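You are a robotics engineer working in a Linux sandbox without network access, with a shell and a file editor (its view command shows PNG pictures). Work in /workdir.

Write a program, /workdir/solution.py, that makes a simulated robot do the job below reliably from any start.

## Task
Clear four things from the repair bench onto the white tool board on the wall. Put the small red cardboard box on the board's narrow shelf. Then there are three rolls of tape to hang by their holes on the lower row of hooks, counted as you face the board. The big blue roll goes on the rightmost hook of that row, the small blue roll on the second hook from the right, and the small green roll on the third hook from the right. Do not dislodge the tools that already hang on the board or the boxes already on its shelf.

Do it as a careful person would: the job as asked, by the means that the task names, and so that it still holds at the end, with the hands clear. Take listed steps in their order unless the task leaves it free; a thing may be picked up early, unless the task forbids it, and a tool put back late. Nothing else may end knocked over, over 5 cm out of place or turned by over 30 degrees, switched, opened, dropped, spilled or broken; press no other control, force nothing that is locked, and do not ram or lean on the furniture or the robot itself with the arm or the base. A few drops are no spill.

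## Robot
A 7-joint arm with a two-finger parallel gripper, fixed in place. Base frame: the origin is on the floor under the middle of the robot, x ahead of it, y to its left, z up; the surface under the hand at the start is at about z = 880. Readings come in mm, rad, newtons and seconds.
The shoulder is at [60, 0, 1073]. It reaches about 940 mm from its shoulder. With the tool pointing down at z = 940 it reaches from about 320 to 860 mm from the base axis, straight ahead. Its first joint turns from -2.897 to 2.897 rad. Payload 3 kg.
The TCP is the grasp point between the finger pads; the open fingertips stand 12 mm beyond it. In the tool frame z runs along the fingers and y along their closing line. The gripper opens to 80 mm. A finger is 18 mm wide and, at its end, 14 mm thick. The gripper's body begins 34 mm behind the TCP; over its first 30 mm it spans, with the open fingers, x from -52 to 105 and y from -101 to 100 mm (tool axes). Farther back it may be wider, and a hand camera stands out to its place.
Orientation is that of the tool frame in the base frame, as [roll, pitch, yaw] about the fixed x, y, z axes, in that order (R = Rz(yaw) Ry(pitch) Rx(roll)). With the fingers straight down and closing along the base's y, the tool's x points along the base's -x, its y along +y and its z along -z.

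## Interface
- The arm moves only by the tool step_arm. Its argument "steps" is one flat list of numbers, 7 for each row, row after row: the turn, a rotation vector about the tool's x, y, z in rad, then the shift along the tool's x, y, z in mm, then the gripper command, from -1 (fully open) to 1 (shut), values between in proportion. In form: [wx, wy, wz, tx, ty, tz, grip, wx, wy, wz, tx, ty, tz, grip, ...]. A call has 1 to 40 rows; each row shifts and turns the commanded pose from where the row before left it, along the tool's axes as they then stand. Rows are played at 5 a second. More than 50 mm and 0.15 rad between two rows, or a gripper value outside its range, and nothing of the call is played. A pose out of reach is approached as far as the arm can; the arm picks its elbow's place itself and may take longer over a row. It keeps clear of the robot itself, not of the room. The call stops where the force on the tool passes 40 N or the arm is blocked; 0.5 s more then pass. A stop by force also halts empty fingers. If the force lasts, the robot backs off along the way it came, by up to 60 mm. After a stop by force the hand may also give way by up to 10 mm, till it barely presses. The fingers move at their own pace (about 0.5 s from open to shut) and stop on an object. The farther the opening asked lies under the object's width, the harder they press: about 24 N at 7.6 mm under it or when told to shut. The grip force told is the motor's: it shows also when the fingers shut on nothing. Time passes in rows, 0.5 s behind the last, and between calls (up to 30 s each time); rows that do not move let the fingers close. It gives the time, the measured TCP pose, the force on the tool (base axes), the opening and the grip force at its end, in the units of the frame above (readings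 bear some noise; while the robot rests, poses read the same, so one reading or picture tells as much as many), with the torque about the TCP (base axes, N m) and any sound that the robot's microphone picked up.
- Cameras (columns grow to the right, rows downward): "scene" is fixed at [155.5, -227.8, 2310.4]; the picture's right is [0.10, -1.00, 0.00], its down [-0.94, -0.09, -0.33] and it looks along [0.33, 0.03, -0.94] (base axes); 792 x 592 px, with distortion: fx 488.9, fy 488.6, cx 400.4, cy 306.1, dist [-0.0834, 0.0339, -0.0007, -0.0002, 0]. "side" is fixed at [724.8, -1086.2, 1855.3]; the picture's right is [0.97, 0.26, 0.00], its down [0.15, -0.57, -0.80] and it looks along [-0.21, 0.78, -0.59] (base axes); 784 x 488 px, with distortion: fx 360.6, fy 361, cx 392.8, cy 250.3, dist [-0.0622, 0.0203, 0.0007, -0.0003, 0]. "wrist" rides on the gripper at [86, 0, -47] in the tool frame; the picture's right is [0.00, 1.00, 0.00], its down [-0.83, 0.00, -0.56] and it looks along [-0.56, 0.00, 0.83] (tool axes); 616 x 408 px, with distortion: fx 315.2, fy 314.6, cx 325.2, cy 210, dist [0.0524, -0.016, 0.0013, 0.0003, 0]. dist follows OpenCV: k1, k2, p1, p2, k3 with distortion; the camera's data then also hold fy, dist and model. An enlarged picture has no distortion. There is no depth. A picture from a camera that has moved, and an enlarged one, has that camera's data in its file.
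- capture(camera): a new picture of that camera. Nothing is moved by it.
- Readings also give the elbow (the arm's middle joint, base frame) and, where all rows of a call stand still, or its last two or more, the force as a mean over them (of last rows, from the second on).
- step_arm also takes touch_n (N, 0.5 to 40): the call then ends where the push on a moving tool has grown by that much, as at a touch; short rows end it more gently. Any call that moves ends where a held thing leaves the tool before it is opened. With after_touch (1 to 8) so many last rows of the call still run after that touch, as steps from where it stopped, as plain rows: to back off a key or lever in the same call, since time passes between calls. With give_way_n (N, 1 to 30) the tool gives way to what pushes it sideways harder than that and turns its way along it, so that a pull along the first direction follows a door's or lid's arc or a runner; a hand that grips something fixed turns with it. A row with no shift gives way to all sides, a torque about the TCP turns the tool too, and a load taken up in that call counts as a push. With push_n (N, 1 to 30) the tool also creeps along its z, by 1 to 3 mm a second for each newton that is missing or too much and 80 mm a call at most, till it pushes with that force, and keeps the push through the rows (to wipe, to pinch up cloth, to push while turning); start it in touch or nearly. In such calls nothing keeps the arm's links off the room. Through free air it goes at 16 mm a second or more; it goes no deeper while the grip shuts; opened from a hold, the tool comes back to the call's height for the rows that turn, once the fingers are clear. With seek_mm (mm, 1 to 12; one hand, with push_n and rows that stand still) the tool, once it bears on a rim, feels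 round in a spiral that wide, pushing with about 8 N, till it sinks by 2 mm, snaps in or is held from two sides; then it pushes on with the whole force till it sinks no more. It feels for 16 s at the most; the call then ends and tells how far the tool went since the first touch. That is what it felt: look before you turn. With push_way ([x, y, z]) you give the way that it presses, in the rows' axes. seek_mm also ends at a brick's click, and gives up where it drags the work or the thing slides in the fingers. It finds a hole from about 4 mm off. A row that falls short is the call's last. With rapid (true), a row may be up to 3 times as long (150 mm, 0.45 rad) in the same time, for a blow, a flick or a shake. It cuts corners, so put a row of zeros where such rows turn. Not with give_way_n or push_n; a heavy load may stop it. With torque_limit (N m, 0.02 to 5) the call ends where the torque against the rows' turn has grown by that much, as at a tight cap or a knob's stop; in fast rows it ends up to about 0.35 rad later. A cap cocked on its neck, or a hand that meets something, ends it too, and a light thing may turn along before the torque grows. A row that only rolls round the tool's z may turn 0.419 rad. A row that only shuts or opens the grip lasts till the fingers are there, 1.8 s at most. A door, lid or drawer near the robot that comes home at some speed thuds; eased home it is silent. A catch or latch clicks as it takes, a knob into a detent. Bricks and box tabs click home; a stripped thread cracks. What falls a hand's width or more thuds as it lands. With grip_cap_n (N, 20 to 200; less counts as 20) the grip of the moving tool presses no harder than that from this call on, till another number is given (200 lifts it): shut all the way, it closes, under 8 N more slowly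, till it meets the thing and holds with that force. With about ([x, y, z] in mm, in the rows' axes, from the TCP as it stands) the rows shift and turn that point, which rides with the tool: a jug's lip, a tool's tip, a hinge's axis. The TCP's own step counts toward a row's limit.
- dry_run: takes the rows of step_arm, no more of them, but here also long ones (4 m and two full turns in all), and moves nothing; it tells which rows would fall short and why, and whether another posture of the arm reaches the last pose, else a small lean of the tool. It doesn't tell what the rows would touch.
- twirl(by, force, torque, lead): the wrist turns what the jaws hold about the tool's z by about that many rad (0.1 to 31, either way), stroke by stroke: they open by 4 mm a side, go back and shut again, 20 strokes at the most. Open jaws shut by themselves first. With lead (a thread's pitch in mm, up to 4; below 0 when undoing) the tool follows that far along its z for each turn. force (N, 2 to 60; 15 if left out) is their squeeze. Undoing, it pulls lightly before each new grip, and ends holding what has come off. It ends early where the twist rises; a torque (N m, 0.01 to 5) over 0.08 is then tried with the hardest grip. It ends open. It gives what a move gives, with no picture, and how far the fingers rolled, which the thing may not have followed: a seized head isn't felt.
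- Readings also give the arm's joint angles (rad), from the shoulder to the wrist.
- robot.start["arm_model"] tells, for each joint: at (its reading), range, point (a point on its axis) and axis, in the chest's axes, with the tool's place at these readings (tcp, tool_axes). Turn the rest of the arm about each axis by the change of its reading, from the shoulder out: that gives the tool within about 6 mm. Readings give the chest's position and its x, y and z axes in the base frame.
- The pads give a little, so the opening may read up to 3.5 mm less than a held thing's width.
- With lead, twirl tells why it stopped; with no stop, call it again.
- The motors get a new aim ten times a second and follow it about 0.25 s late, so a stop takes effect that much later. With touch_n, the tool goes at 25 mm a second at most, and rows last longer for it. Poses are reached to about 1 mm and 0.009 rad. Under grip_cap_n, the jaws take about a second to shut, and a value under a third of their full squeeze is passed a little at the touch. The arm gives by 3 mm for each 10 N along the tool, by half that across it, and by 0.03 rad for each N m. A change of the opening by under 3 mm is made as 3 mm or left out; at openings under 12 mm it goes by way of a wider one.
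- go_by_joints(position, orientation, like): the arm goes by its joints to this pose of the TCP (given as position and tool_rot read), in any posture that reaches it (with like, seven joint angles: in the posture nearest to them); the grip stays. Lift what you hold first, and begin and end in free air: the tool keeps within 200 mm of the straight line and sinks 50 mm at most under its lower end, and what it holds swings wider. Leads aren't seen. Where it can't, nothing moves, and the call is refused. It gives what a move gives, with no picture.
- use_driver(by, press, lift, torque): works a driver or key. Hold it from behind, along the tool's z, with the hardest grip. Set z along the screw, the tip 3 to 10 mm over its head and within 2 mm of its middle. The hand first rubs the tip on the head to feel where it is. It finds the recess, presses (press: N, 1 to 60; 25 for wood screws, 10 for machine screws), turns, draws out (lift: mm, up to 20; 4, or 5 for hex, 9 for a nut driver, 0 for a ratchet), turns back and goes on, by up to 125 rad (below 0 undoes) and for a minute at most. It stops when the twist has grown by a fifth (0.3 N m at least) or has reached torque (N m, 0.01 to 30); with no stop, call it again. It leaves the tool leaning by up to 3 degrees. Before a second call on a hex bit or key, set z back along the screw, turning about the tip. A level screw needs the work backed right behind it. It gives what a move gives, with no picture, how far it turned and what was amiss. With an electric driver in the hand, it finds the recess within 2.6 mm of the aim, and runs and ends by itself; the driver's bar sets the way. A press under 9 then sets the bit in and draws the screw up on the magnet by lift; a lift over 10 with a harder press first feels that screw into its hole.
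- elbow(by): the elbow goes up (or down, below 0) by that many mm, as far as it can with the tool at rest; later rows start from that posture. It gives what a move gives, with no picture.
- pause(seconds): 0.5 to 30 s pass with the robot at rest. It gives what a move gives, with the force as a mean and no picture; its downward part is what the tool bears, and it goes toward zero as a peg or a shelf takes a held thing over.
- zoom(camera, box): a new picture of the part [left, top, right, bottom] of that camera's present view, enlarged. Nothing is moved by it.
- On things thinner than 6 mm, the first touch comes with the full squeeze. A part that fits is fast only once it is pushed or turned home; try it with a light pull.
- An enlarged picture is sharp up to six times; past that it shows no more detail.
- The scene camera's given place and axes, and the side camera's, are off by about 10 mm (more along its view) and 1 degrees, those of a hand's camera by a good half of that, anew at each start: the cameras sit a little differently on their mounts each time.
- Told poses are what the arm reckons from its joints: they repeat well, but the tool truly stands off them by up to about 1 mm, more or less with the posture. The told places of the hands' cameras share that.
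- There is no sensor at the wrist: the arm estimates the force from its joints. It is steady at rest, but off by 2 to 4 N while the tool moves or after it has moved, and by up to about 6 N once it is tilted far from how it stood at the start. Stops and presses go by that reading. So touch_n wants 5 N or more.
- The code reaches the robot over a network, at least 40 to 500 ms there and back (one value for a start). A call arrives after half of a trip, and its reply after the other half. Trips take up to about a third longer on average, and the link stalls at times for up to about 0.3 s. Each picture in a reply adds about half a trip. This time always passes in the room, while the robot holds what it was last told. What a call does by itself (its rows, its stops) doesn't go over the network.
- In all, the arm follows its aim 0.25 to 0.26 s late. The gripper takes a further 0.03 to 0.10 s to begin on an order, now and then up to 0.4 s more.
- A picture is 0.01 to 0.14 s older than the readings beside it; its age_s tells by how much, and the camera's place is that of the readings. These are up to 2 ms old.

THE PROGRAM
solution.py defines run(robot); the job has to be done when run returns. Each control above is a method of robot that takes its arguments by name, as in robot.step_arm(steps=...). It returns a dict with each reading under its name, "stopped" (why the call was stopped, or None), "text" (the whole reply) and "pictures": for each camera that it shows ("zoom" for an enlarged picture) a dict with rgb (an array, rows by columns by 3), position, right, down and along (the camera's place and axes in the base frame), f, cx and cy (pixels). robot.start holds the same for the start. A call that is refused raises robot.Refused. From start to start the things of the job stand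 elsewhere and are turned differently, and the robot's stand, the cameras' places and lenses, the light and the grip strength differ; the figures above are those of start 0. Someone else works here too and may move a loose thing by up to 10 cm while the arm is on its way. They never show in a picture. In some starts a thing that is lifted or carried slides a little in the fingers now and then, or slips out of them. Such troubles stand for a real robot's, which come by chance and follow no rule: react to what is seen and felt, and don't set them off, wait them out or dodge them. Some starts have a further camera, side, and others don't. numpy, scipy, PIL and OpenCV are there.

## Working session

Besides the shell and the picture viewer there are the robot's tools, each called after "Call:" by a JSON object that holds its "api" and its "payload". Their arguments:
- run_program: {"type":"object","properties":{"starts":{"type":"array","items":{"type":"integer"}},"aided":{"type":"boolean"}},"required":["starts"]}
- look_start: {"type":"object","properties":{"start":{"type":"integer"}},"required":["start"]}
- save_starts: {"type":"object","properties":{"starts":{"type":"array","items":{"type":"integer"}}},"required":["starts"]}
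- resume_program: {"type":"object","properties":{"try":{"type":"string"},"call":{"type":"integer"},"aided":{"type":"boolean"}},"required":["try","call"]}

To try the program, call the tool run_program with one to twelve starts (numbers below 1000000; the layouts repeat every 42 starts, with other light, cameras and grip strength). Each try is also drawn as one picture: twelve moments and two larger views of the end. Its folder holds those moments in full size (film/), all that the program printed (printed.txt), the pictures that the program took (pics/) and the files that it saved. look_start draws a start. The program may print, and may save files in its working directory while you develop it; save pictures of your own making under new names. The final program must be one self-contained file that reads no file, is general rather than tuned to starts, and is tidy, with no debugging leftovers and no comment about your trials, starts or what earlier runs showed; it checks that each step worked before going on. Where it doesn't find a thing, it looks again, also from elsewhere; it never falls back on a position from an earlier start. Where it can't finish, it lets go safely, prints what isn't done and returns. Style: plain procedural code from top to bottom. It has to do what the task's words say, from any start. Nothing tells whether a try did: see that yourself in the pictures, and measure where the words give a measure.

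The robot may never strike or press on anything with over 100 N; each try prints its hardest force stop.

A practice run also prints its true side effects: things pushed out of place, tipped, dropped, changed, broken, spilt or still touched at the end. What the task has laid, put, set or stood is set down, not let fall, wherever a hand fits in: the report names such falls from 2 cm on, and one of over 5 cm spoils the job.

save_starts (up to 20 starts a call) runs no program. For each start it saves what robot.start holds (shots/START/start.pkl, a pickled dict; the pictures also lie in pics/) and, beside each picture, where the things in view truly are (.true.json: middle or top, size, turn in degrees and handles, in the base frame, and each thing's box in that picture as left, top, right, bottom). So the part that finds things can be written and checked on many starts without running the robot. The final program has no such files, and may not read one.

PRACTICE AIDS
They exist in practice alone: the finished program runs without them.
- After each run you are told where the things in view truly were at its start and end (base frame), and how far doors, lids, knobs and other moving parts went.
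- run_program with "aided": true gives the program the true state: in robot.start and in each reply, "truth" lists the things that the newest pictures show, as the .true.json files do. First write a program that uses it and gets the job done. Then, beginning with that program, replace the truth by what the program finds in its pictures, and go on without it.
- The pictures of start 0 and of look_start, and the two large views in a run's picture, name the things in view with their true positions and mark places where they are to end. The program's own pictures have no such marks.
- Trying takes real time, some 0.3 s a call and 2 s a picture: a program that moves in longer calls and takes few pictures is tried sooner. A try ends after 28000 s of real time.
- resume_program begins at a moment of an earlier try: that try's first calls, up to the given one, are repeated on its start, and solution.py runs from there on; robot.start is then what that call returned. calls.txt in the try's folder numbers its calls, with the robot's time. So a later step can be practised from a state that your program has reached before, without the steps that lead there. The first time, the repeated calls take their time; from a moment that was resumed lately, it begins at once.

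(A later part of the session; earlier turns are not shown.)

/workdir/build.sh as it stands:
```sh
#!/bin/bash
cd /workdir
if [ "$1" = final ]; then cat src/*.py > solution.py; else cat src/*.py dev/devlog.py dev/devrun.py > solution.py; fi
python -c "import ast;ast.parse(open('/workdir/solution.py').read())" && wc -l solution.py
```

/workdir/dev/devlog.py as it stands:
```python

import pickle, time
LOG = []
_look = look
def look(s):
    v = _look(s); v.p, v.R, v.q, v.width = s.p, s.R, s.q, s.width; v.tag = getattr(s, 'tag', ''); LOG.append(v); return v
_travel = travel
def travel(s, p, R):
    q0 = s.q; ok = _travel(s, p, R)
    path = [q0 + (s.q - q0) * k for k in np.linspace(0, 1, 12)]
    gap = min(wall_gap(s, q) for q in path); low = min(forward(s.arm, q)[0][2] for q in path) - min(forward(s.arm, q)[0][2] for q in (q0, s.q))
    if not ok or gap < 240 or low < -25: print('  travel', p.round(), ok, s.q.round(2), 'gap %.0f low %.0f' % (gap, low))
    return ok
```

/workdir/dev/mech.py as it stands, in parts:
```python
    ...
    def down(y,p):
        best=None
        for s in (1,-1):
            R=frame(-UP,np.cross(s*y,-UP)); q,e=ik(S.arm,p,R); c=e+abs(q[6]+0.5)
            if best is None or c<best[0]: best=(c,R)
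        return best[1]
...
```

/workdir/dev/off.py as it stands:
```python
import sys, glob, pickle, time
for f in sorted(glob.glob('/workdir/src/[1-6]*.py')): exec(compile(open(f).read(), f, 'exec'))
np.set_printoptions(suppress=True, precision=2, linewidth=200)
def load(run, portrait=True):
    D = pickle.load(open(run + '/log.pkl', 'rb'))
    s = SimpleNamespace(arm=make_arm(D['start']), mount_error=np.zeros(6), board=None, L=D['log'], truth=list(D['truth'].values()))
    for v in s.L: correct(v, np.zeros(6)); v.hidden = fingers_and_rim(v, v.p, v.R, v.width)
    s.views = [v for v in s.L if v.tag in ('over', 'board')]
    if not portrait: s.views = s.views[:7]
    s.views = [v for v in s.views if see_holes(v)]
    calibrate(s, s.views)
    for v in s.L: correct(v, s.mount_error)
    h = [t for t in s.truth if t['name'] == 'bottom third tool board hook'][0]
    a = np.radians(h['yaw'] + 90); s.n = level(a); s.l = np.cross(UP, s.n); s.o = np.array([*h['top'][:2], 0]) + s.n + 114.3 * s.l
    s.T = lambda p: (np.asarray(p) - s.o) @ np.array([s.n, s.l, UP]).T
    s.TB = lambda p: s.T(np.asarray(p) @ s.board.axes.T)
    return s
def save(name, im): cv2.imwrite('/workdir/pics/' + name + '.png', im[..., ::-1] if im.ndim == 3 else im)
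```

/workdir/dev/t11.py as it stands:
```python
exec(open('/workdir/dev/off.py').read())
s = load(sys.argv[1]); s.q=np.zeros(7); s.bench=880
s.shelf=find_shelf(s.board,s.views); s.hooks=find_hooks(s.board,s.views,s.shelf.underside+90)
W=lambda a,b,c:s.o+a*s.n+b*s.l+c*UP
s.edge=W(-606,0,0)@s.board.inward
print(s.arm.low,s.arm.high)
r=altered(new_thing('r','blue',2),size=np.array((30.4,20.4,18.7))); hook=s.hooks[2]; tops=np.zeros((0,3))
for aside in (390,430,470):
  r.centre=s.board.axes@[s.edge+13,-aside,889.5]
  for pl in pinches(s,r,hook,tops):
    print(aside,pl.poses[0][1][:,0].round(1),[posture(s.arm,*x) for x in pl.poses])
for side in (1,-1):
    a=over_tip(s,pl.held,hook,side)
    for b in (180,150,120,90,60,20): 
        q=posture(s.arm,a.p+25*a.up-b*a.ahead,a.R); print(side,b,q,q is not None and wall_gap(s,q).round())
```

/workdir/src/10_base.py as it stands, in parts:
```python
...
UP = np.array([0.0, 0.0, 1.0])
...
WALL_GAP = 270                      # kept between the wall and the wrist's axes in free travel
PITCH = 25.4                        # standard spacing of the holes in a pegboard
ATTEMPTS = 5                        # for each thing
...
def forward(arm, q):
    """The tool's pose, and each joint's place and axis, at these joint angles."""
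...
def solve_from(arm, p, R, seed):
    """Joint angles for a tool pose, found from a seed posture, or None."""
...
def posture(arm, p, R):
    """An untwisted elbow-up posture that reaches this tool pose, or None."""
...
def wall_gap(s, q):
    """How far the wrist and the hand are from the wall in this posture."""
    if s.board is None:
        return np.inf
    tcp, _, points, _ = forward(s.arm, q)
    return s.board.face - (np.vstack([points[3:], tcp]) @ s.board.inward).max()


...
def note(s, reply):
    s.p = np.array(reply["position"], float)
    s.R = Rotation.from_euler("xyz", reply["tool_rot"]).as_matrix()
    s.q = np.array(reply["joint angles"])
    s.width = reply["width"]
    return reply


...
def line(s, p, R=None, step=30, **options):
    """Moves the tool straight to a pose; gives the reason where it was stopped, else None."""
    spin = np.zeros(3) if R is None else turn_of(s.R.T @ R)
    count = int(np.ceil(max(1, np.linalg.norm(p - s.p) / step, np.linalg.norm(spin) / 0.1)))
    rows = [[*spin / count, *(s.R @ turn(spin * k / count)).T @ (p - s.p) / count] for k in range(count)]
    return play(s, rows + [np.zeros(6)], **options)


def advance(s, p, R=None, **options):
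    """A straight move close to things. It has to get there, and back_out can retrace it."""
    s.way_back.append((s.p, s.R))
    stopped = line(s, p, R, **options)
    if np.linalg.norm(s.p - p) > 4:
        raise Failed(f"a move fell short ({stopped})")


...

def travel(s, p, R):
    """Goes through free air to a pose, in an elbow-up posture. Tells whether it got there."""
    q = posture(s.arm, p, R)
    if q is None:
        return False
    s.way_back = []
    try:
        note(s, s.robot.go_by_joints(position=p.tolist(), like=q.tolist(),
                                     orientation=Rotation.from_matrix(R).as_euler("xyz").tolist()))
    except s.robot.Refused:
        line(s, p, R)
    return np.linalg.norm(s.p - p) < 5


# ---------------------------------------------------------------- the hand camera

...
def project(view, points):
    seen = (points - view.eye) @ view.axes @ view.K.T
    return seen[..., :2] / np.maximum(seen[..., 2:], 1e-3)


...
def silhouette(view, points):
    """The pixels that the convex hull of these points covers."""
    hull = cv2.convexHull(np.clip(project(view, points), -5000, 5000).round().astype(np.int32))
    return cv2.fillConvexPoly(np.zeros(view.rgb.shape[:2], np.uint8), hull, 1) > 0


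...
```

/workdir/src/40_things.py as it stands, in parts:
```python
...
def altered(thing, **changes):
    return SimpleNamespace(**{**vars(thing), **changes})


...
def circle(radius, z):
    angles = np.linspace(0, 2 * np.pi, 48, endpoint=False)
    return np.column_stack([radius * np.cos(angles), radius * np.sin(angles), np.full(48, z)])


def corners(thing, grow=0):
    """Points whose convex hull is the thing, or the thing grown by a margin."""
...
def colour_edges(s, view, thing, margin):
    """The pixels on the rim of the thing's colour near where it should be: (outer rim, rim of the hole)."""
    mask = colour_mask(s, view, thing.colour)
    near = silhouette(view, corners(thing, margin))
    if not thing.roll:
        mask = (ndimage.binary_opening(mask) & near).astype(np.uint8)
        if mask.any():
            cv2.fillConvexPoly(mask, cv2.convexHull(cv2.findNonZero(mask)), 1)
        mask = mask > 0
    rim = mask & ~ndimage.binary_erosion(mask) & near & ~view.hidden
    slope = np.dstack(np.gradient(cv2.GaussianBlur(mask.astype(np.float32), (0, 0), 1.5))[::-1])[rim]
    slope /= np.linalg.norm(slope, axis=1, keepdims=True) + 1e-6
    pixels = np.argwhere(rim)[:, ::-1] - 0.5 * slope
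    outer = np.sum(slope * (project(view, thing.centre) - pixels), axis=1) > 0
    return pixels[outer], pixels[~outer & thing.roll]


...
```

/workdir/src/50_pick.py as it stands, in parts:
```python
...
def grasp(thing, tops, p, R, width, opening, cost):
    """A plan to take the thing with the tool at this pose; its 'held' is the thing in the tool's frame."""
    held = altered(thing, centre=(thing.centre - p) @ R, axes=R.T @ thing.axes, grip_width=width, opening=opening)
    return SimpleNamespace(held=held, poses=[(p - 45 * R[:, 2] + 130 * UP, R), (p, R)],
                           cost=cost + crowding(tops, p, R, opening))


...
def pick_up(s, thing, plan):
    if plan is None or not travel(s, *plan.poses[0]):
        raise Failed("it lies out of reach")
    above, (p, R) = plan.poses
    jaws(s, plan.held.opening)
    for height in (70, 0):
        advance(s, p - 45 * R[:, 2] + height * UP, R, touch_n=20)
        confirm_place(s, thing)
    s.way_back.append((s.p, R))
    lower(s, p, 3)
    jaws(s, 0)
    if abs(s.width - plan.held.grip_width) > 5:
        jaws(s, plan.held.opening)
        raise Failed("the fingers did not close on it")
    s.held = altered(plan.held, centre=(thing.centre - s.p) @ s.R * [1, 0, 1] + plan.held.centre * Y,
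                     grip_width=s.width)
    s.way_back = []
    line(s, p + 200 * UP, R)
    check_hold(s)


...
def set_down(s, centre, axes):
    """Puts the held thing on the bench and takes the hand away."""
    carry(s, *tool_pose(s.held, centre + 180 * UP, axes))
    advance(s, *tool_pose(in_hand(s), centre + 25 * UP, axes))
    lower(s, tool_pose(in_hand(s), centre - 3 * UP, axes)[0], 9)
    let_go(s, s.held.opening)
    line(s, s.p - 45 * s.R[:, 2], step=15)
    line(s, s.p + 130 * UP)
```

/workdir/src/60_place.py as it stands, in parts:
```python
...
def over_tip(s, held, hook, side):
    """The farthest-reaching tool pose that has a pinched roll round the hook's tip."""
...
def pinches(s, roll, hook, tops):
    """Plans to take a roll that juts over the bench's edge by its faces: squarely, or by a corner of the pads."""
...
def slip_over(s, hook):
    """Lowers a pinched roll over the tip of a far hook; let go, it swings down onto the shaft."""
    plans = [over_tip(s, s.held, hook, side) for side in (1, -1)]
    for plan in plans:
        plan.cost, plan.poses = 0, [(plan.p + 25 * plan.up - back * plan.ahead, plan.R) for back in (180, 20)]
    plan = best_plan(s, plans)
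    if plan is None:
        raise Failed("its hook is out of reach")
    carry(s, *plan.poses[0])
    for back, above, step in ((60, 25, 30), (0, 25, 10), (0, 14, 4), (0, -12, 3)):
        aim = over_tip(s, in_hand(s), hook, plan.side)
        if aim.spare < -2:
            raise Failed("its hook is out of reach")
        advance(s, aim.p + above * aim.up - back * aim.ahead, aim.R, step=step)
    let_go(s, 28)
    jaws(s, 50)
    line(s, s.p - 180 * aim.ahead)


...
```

```bash
cd /workdir; cat > dev/hand.py <<'E'
exec(open('/workdir/dev/off.py').read())
D=pickle.load(open(sys.argv[1]+'/log.pkl','rb')); L=D['log']; s=SimpleNamespace(**D['s'])
sel=[int(v) for v in sys.argv[2].split(',')] if sys.argv[2][0].isdigit() else [i for i,v in enumerate(L) if any(k in v.tag for k in sys.argv[2].split(','))]
cols=int(sys.argv[3]) if len(sys.argv)>3 else 3
ims=[]
def draw(im,v,th,col):
    h=cv2.convexHull(project(v,corners(th)).astype(np.float32)).round().astype(np.int32); cv2.polylines(im,[h],True,col,1)
    if th.roll:
        face=np.sign((v.eye-th.centre)@th.axes[:,2])*th.size[2]/2
        cv2.polylines(im,[project(v,th.centre+circle(th.size[1],face)@th.axes.T).round().astype(np.int32)],True,col,1)
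for i in sel:
    v=L[i]; im=v.rgb.copy()
    cv2.drawContours(im,cv2.findContours(v.hidden.astype(np.uint8),cv2.RETR_LIST,cv2.CHAIN_APPROX_NONE)[0],-1,(90,90,90),1)
    th=None
    if hasattr(v,'held'):
        for h,col in ((v.before,(255,255,0)),(v.held,(0,255,255))):
            th=altered(h,centre=v.p+v.R@h.centre,axes=v.R@h.axes); draw(im,v,th,col)
    if hasattr(v,'thing'): th=v.thing; draw(im,v,th,(255,255,0))
    if th:
        for e in colour_edges(s,v,th,10):
            for u,w in e.round().astype(int): im[min(w,407),min(u,615)]=(255,0,255)
    cv2.putText(im,f'{i} {v.tag}',(5,25),0,0.7,(255,255,0),2)
    ims.append(cv2.resize(im,(616,408) if cols<=3 else (462,306),interpolation=cv2.INTER_AREA))
while len(ims)%cols: ims.append(ims[0]*0)
save('m0',np.vstack([np.hstack(ims[j:j+cols]) for j in range(0,len(ims),cols)]))
print(sel)
E
python dev/hand.py runs/014_start0 hand 4; head -c 1500 runs/014_start0/calls.txt; ls runs/014_start0/pics | wc -l; head -3 runs/014_start0/printed.txt
```

```text
[28, 29, 30, 31, 40, 41, 42, 51, 52, 53, 62, 63, 64, 73, 74, 75]
1 2.1 s go_by_joints
2 2.2 s capture
3 3.4 s go_by_joints
4 3.5 s capture
5 6.4 s go_by_joints
6 6.5 s capture
7 9.4 s go_by_joints
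8 9.5 s capture
9 12.4 s go_by_joints
10 12.5 s capture
11 15.4 s go_by_joints
12 15.5 s capture
13 17.4 s go_by_joints
14 17.6 s capture
15 19.5 s go_by_joints
16 19.6 s capture
17 23.9 s step_arm
18 24.0 s capture
19 29.8 s go_by_joints
20 29.9 s capture
21 32.0 s go_by_joints
22 32.1 s capture
23 34.1 s go_by_joints
24 34.2 s capture
25 36.1 s go_by_joints
26 36.2 s capture
27 39.9 s go_by_joints
28 40.0 s capture
29 41.6 s go_by_joints
30 41.7 s capture
31 44.2 s go_by_joints
32 44.4 s capture
33 45.9 s go_by_joints
34 46.0 s capture
35 48.0 s go_by_joints
36 48.1 s capture
37 50.0 s go_by_joints
38 51.6 s step_arm
39 54.8 s step_arm
40 54.9 s capture
41 58.6 s step_arm
42 58.7 s capture
43 61.4 s step_arm
44 63.0 s step_arm
45 64.4 s step_arm
46 66.2 s step_arm
47 68.6 s go_by_joints
48 68.7 s capture
49 71.3 s go_by_joints
50 71.4 s capture
51 73.1 s go_by_joints
52 73.2 s capture
53 77.2 s go_by_joints
54 77.3 s capture
55 78.8 s go_by_joints
56 79.0 s capture
57 80.9 s go_by_joints
58 81.0 s capture
59 83.6 s go_by_joints
60 85.2 s step_arm
61 89.2 s step_arm
62 89.3 s capture
63 93.0 s step_arm
64 93.1 s capture
65 96.0 s step_arm
66 97.6 s step_arm
67 99.8 s step_arm
68 102.4 s go_by_joints
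69 102.5 s capture
70 105.2 s step_arm
71 105.3 s capture
72 107.3 s step_arm
73 107.4 s capture
74 109.1 s step_arm
75 110.3 s step_arm
76 112.3 s 168
  travel [ 525.  -62. 1386.] True [-0.12 -0.72 -0.01  2.52 -0.01  0.06  0.01] gap 339 low -32
  travel [ 523. -249. 1385.] True [-0.53 -0.47 -0.12  2.14  1.22  0.86 -1.45] gap 347 low -33
shelf 97.0 1300.3 [-291, -73] hooks [[91.5, -389.6, 1520.3, 1501.8, 21.3], [80.6, -135.9, 1519.3, 1500.8, 0.0], [81.5, 93.0, 1520.3, 1500.8, 0.0]] edge 222.0
```

View /workdir/pics/m0.png

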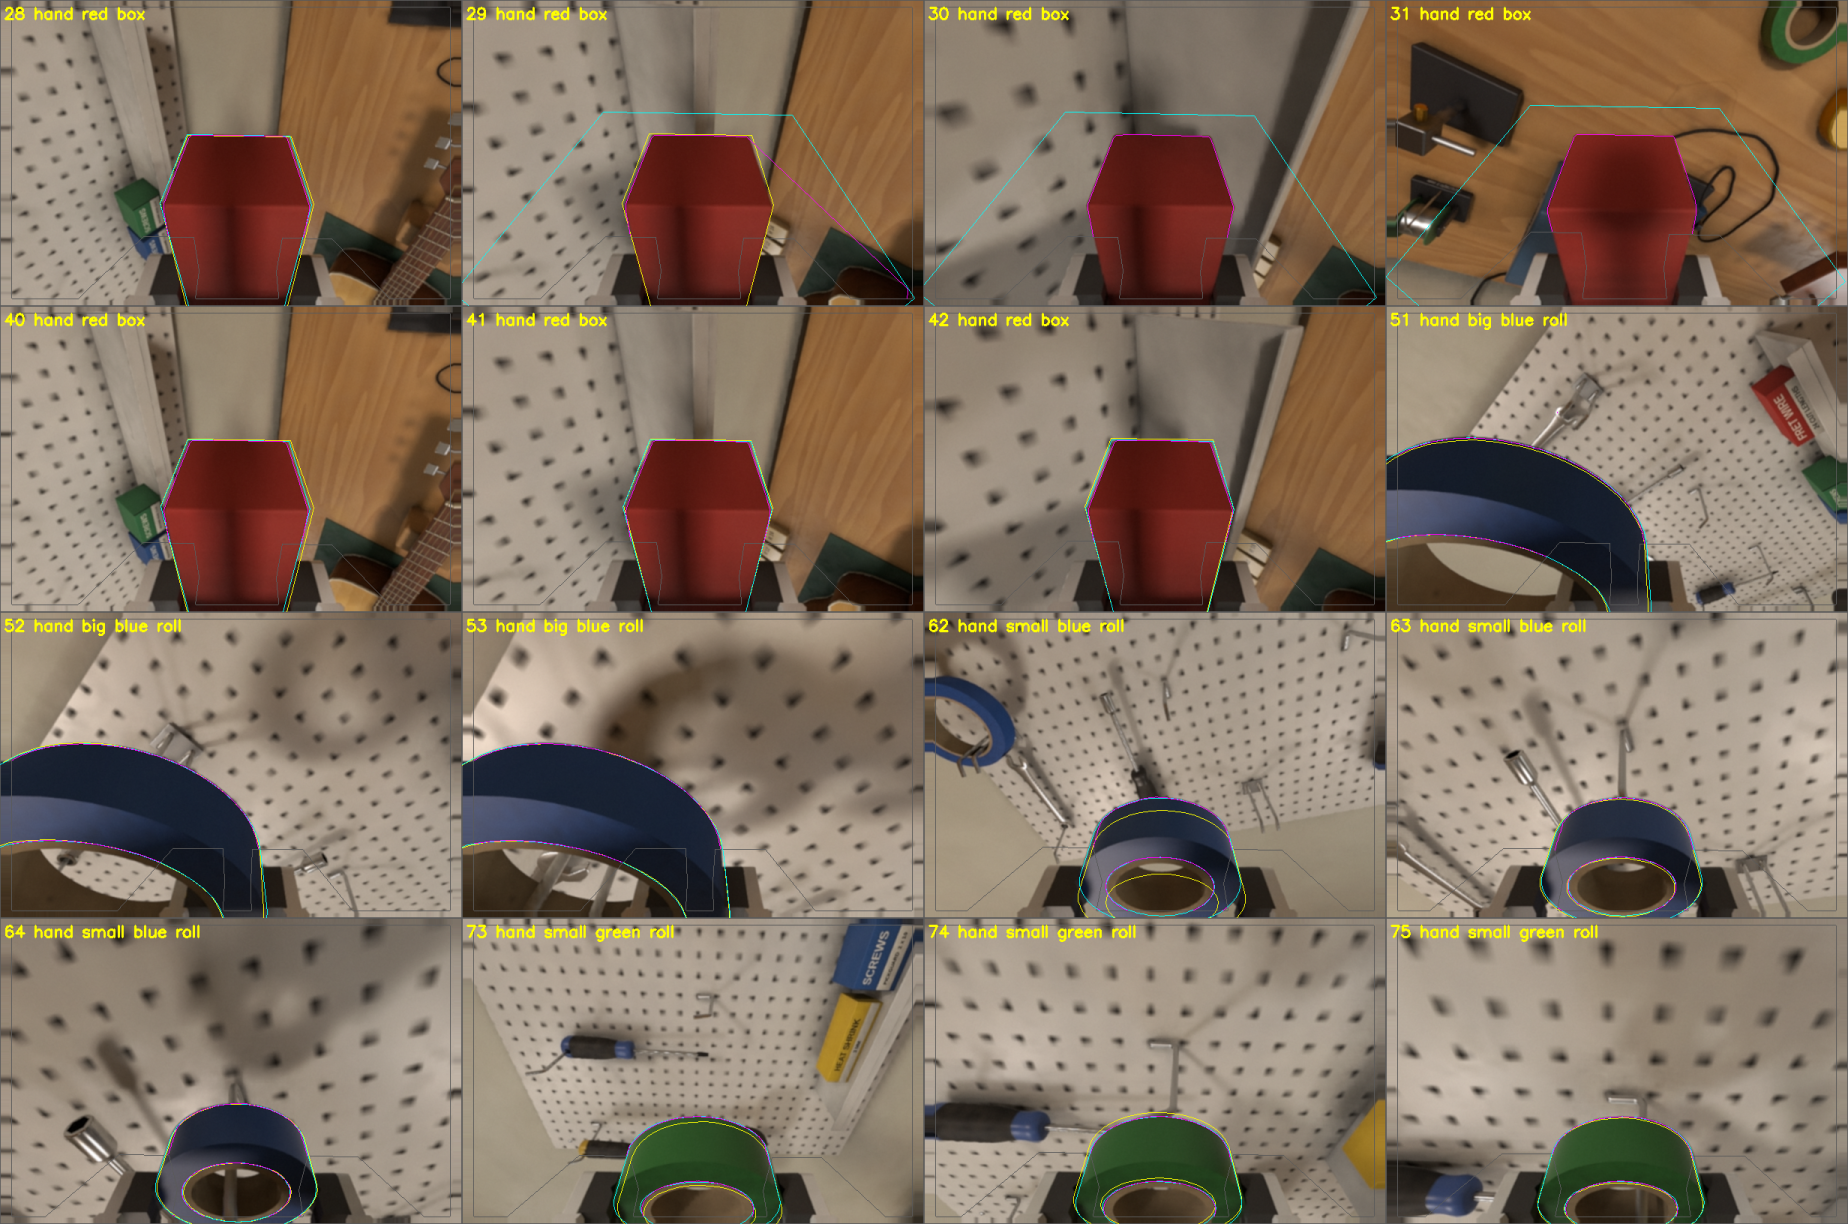

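View /workdir/runs/014_start0/film.png

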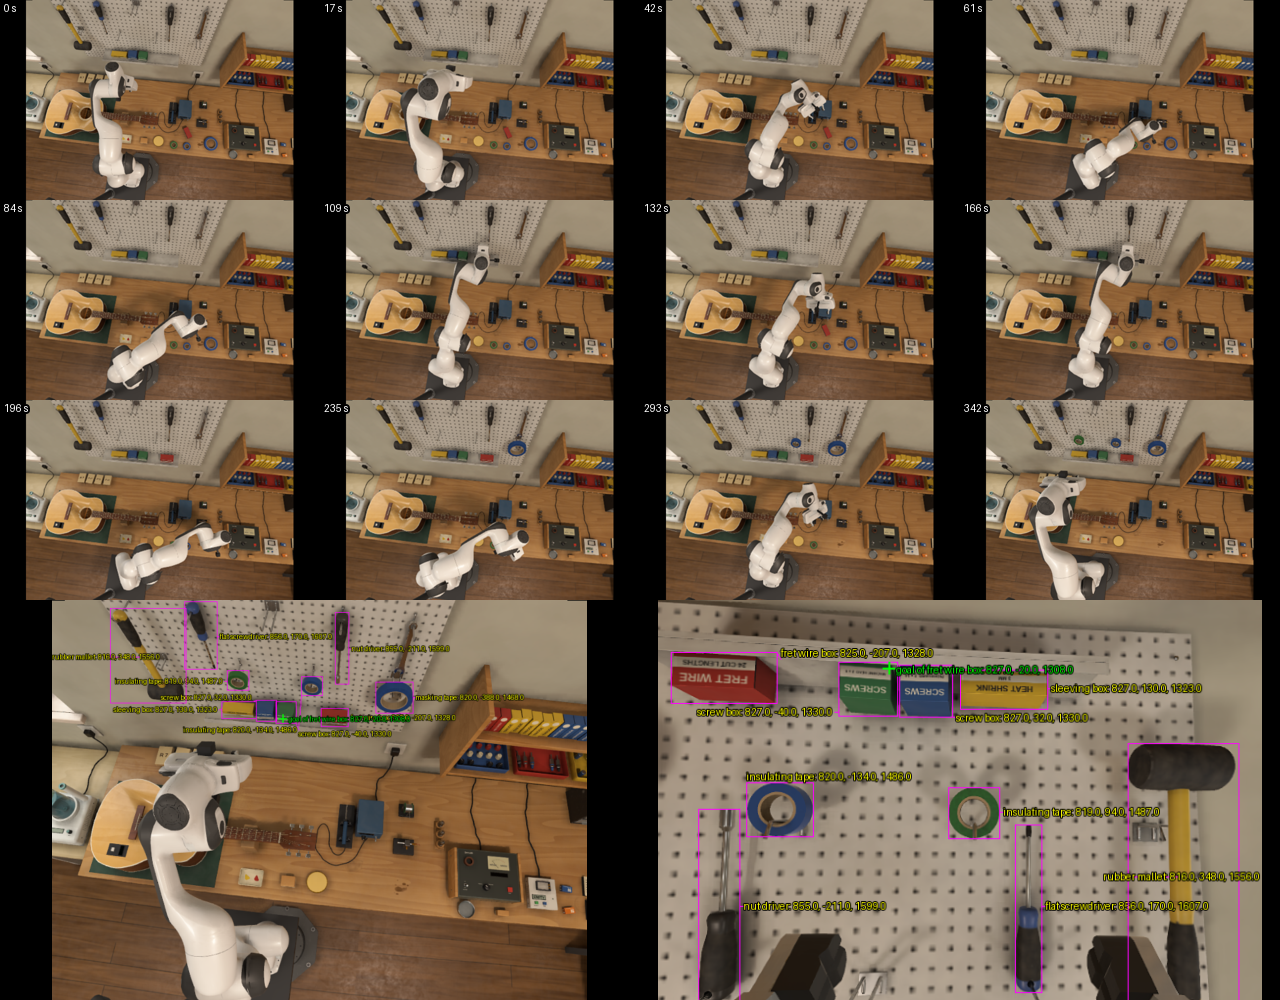

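```bash
cd /workdir; python - <<'E'
p='src/40_things.py'; t=open(p).read()
old=t[t.index("    if not thing.roll:\n        mask = (ndimage"):t.index("    rim = mask & ~")]
new='''    if not thing.roll:
        patches = ndimage.label(ndimage.binary_opening(mask) & near)[0]
        own = patches[silhouette(view, corners(thing, -4))]
        mask = np.isin(patches, own[own > 0]).astype(np.uint8)
        if mask.any():
            cv2.fillConvexPoly(mask, cv2.convexHull(cv2.findNonZero(mask)), 1)
        mask = mask > 0
'''
t=t.replace(old,new)
open(p,'w').write(t)
E
cat >> dev/t11.py <<'E'
q0=posture(s.arm,*[pl for pl in pinches(s,r,hook,tops)][0].poses[0])
for side in (1,-1):
  a=over_tip(s,pl.held,hook,side)
  for out,up in ((140,0),(140,40),(140,80),(140,120),(100,25),(100,60)):
    q=posture(s.arm,a.p+up*UP-out*s.board.inward,a.R); print(side,out,up,q)
    if q is not None: print('    ',[(int(wall_gap(s,q0+(q-q0)*k)),int(forward(s.arm,q0+(q-q0)*k)[0][2])) for k in np.linspace(0,1,9)])
E
python dev/t11.py runs/012_start7 | tail -22
```

```text
1 140 0 None
1 140 40 [ 1.26  0.14  0.07  1.29  2.19  0.41 -0.89]
     [(720, 1020), (612, 1052), (486, 1101), (357, 1164), (248, 1236), (176, 1314), (154, 1392), (185, 1467), (266, 1536)]
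1 140 80 [ 1.25  0.2   0.11  1.15  2.    0.34 -0.7 ]
     [(720, 1020), (611, 1052), (481, 1102), (348, 1168), (236, 1246), (163, 1330), (143, 1417), (179, 1500), (266, 1576)]
1 140 120 [ 1.23  0.28  0.18  0.98  1.72  0.28 -0.45]
     [(720, 1020), (609, 1049), (475, 1099), (338, 1167), (220, 1250), (146, 1342), (130, 1437), (173, 1531), (266, 1616)]
1 100 25 [ 1.2   0.27  0.12  1.17  2.14  0.42 -0.86]
     [(720, 1020), (612, 1050), (484, 1097), (351, 1157), (236, 1228), (157, 1303), (127, 1380), (151, 1453), (226, 1521)]
1 100 60 [ 1.18  0.32  0.17  1.03  1.96  0.36 -0.69]
     [(720, 1020), (611, 1050), (478, 1097), (342, 1161), (223, 1235), (144, 1317), (117, 1401), (146, 1482), (226, 1556)]
-1 140 0 None
-1 140 40 [ 1.47  0.15 -0.08  1.36 -2.25  0.73  0.57]
     [(720, 1020), (652, 989), (613, 975), (530, 998), (407, 1068), (289, 1177), (185, 1307), (172, 1433), (263, 1537)]
-1 140 80 [ 1.48  0.2  -0.11  1.21 -2.15  0.65  0.46]
     [(720, 1020), (650, 992), (604, 982), (518, 1012), (390, 1089), (264, 1206), (167, 1341), (164, 1471), (263, 1577)]
-1 140 120 [ 1.49  0.27 -0.17  1.03 -2.    0.57  0.31]
     [(720, 1020), (649, 996), (594, 991), (506, 1028), (372, 1112), (237, 1236), (147, 1378), (154, 1511), (263, 1617)]
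-1 100 25 [ 1.46  0.27 -0.13  1.23 -2.25  0.68  0.61]
     [(720, 1020), (654, 987), (614, 971), (527, 995), (397, 1065), (270, 1174), (158, 1302), (137, 1424), (223, 1522)]
-1 100 60 [ 1.47  0.32 -0.17  1.09 -2.15  0.61  0.5 ]
     [(720, 1020), (653, 990), (606, 978), (517, 1007), (382, 1085), (247, 1201), (141, 1334), (130, 1458), (223, 1557)]
```

```bash
cd /workdir; python - <<'E'
p='src/10_base.py'; t=open(p).read()
a=t.index('def travel('); b=t.index('# ---------------------------------------------------------------- the hand camera')
t=t[:a]+'''def route(s, start, end, splits=3):
    """Postures to pass through, so that the way by the joints bulges neither toward the wall nor down."""
    between = np.linspace(start, end, 13)
    poses = [forward(s.arm, q)[:2] for q in between]
    room = np.array([[wall_gap(s, q), (p + HAND @ R.T)[:, 2].min()] for q, (p, R) in zip(between, poses)])
    lack = np.minimum([WALL_GAP, s.arm.shoulder[2]], room[[0, -1]].min(0)) - room
    worst = lack.max(1).argmax()
    if splits == 0 or lack[worst].max() < 30:
        return [end]
    (p, R), (back, up) = poses[worst], np.maximum(lack[worst] + 20, 0)
    via = solve_from(s.arm, p + up * UP - (back * s.board.inward if back else 0), R, between[worst])
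    return [end] if via is None else route(s, start, via, splits - 1) + route(s, via, end, splits - 1)


def travel(s, p, R):
    """Goes through free air to a pose, in an elbow-up posture. Tells whether it got there."""
    goal = posture(s.arm, p, R)
    if goal is None:
        return False
    s.way_back = []
    for q in route(s, s.q, goal):
        place, axes = forward(s.arm, q)[:2]
        try:
            stopped = note(s, s.robot.go_by_joints(
                position=place.tolist(), orientation=Rotation.from_matrix(axes).as_euler("xyz").tolist(),
                like=q.tolist()))["stopped"]
        except s.robot.Refused:
            stopped = line(s, place, axes)
        if stopped:
            break
    return np.linalg.norm(s.p - p) < 5


'''+t[b:]
t=t.replace("PITCH = 25.4 ","HAND = np.array([[0, 0, 50], [105, 0, -34], [-52, 101, -34], [-52, -101, -34]])    # its outermost points\nPITCH = 25.4 ")
open(p,'w').write(t)
p='src/50_pick.py'; t=open(p).read()
t=t.replace("p - 45 * R[:, 2] + 130 * UP","p - 45 * R[:, 2] + 200 * UP").replace("line(s, p + 200 * UP, R)","line(s, p + 230 * UP, R)").replace("line(s, s.p + 130 * UP)","line(s, s.p + 200 * UP)").replace("centre + 180 * UP","centre + 220 * UP")
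t=t.replace('''        advance(s, p - 45 * R[:, 2] + height * UP, R, touch_n=20)
''','''        advance(s, p - 45 * R[:, 2] + height * UP, R, step=20)
''')
open(p,'w').write(t)
p='src/60_place.py'; t=open(p).read()
t=t.replace('''        plan.cost, plan.poses = 0, [(plan.p + 25 * plan.up - back * plan.ahead, plan.R) for back in (180, 20)]
''','''        plan.cost = 0
        plan.poses = [(plan.p - 150 * s.board.inward + 60 * UP, plan.R), (plan.p - 20 * plan.ahead, plan.R)]
''')
t=t.replace("    line(s, s.p - 180 * aim.ahead)\n","    line(s, s.p - 60 * aim.ahead, step=15)\n    line(s, *plan.poses[0])\n")
open(p,'w').write(t)
p='dev/devlog.py'; t=open(p).read()
a=t.index('_travel = travel')
t=t[:a]+'''_travel = travel
def travel(s, p, R):
    rob = s.robot; goal = posture(s.arm, p, R)
    def go(**k):
        q0 = s.q
        try: r = rob.go_by_joints(**k)
        except rob.Refused as e: print('  refused', np.round(k['position']), q0.round(1), np.round(k['like'], 1), str(e)[:80]); raise
        q = np.array(r['joint angles']); path = np.linspace(q0, q, 12)
        gap = min(wall_gap(s, x) for x in path); low = min((forward(s.arm, x)[0] + HAND @ forward(s.arm, x)[1].T)[:, 2].min() for x in path)
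        if gap < 225 or low < 990 or np.abs(q - k['like']).max() > 0.7 or r['stopped']: print('  go', np.round(k['position']), q.round(1), np.round(k['like'], 1), 'gap %.0f low %.0f' % (gap, low), (r['stopped'] or '')[:60])
        return r
    s.robot = SimpleNamespace(go_by_joints=go, step_arm=rob.step_arm, Refused=rob.Refused)
    try: ok = _travel(s, p, R)
    finally: s.robot = rob
    if not ok: print('  travel failed', p.round(), s.p.round())
    return ok
'''
open(p,'w').write(t)
E
cat >> dev/t11.py <<'E'
print()
for side in (1,-1):
  a=over_tip(s,pl.held,hook,side); q=posture(s.arm,a.p+60*UP-150*s.board.inward,a.R); print(q)
  if q is not None:
    for v in route(s,q0,q): print('  via',v,wall_gap(s,v),forward(s.arm,v)[0])
E
python dev/t11.py runs/012_start7 | tail -9; ./build.sh
```

```text
-1 100 60 [ 1.47  0.32 -0.17  1.09 -2.15  0.61  0.5 ]
     [(720, 1090), (652, 1052), (603, 1037), (524, 1063), (394, 1135), (259, 1243), (154, 1364), (138, 1474), (223, 1557)]

[ 1.28  0.14  0.07  1.26  2.13  0.37 -0.83]
  via [ 0.73 -0.3   0.04  1.99  2.01  0.72 -0.87] 289.9999999667434 [ 439.44  459.92 1436.74]
  via [ 1.28  0.14  0.07  1.26  2.13  0.37 -0.83] 276.10383092138727 [ 227.38  691.17 1556.48]
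[ 1.47  0.14 -0.08  1.33 -2.21  0.71  0.52]
  via [ 1.13 -0.25 -0.04  1.92 -1.64  0.95  0.33] 289.99999994152313 [ 437.29  462.05 1429.54]
  via [ 1.47  0.14 -0.08  1.33 -2.21  0.71  0.52] 273.6549908870252 [ 233.5   688.52 1557.46]
1274 solution.py
```

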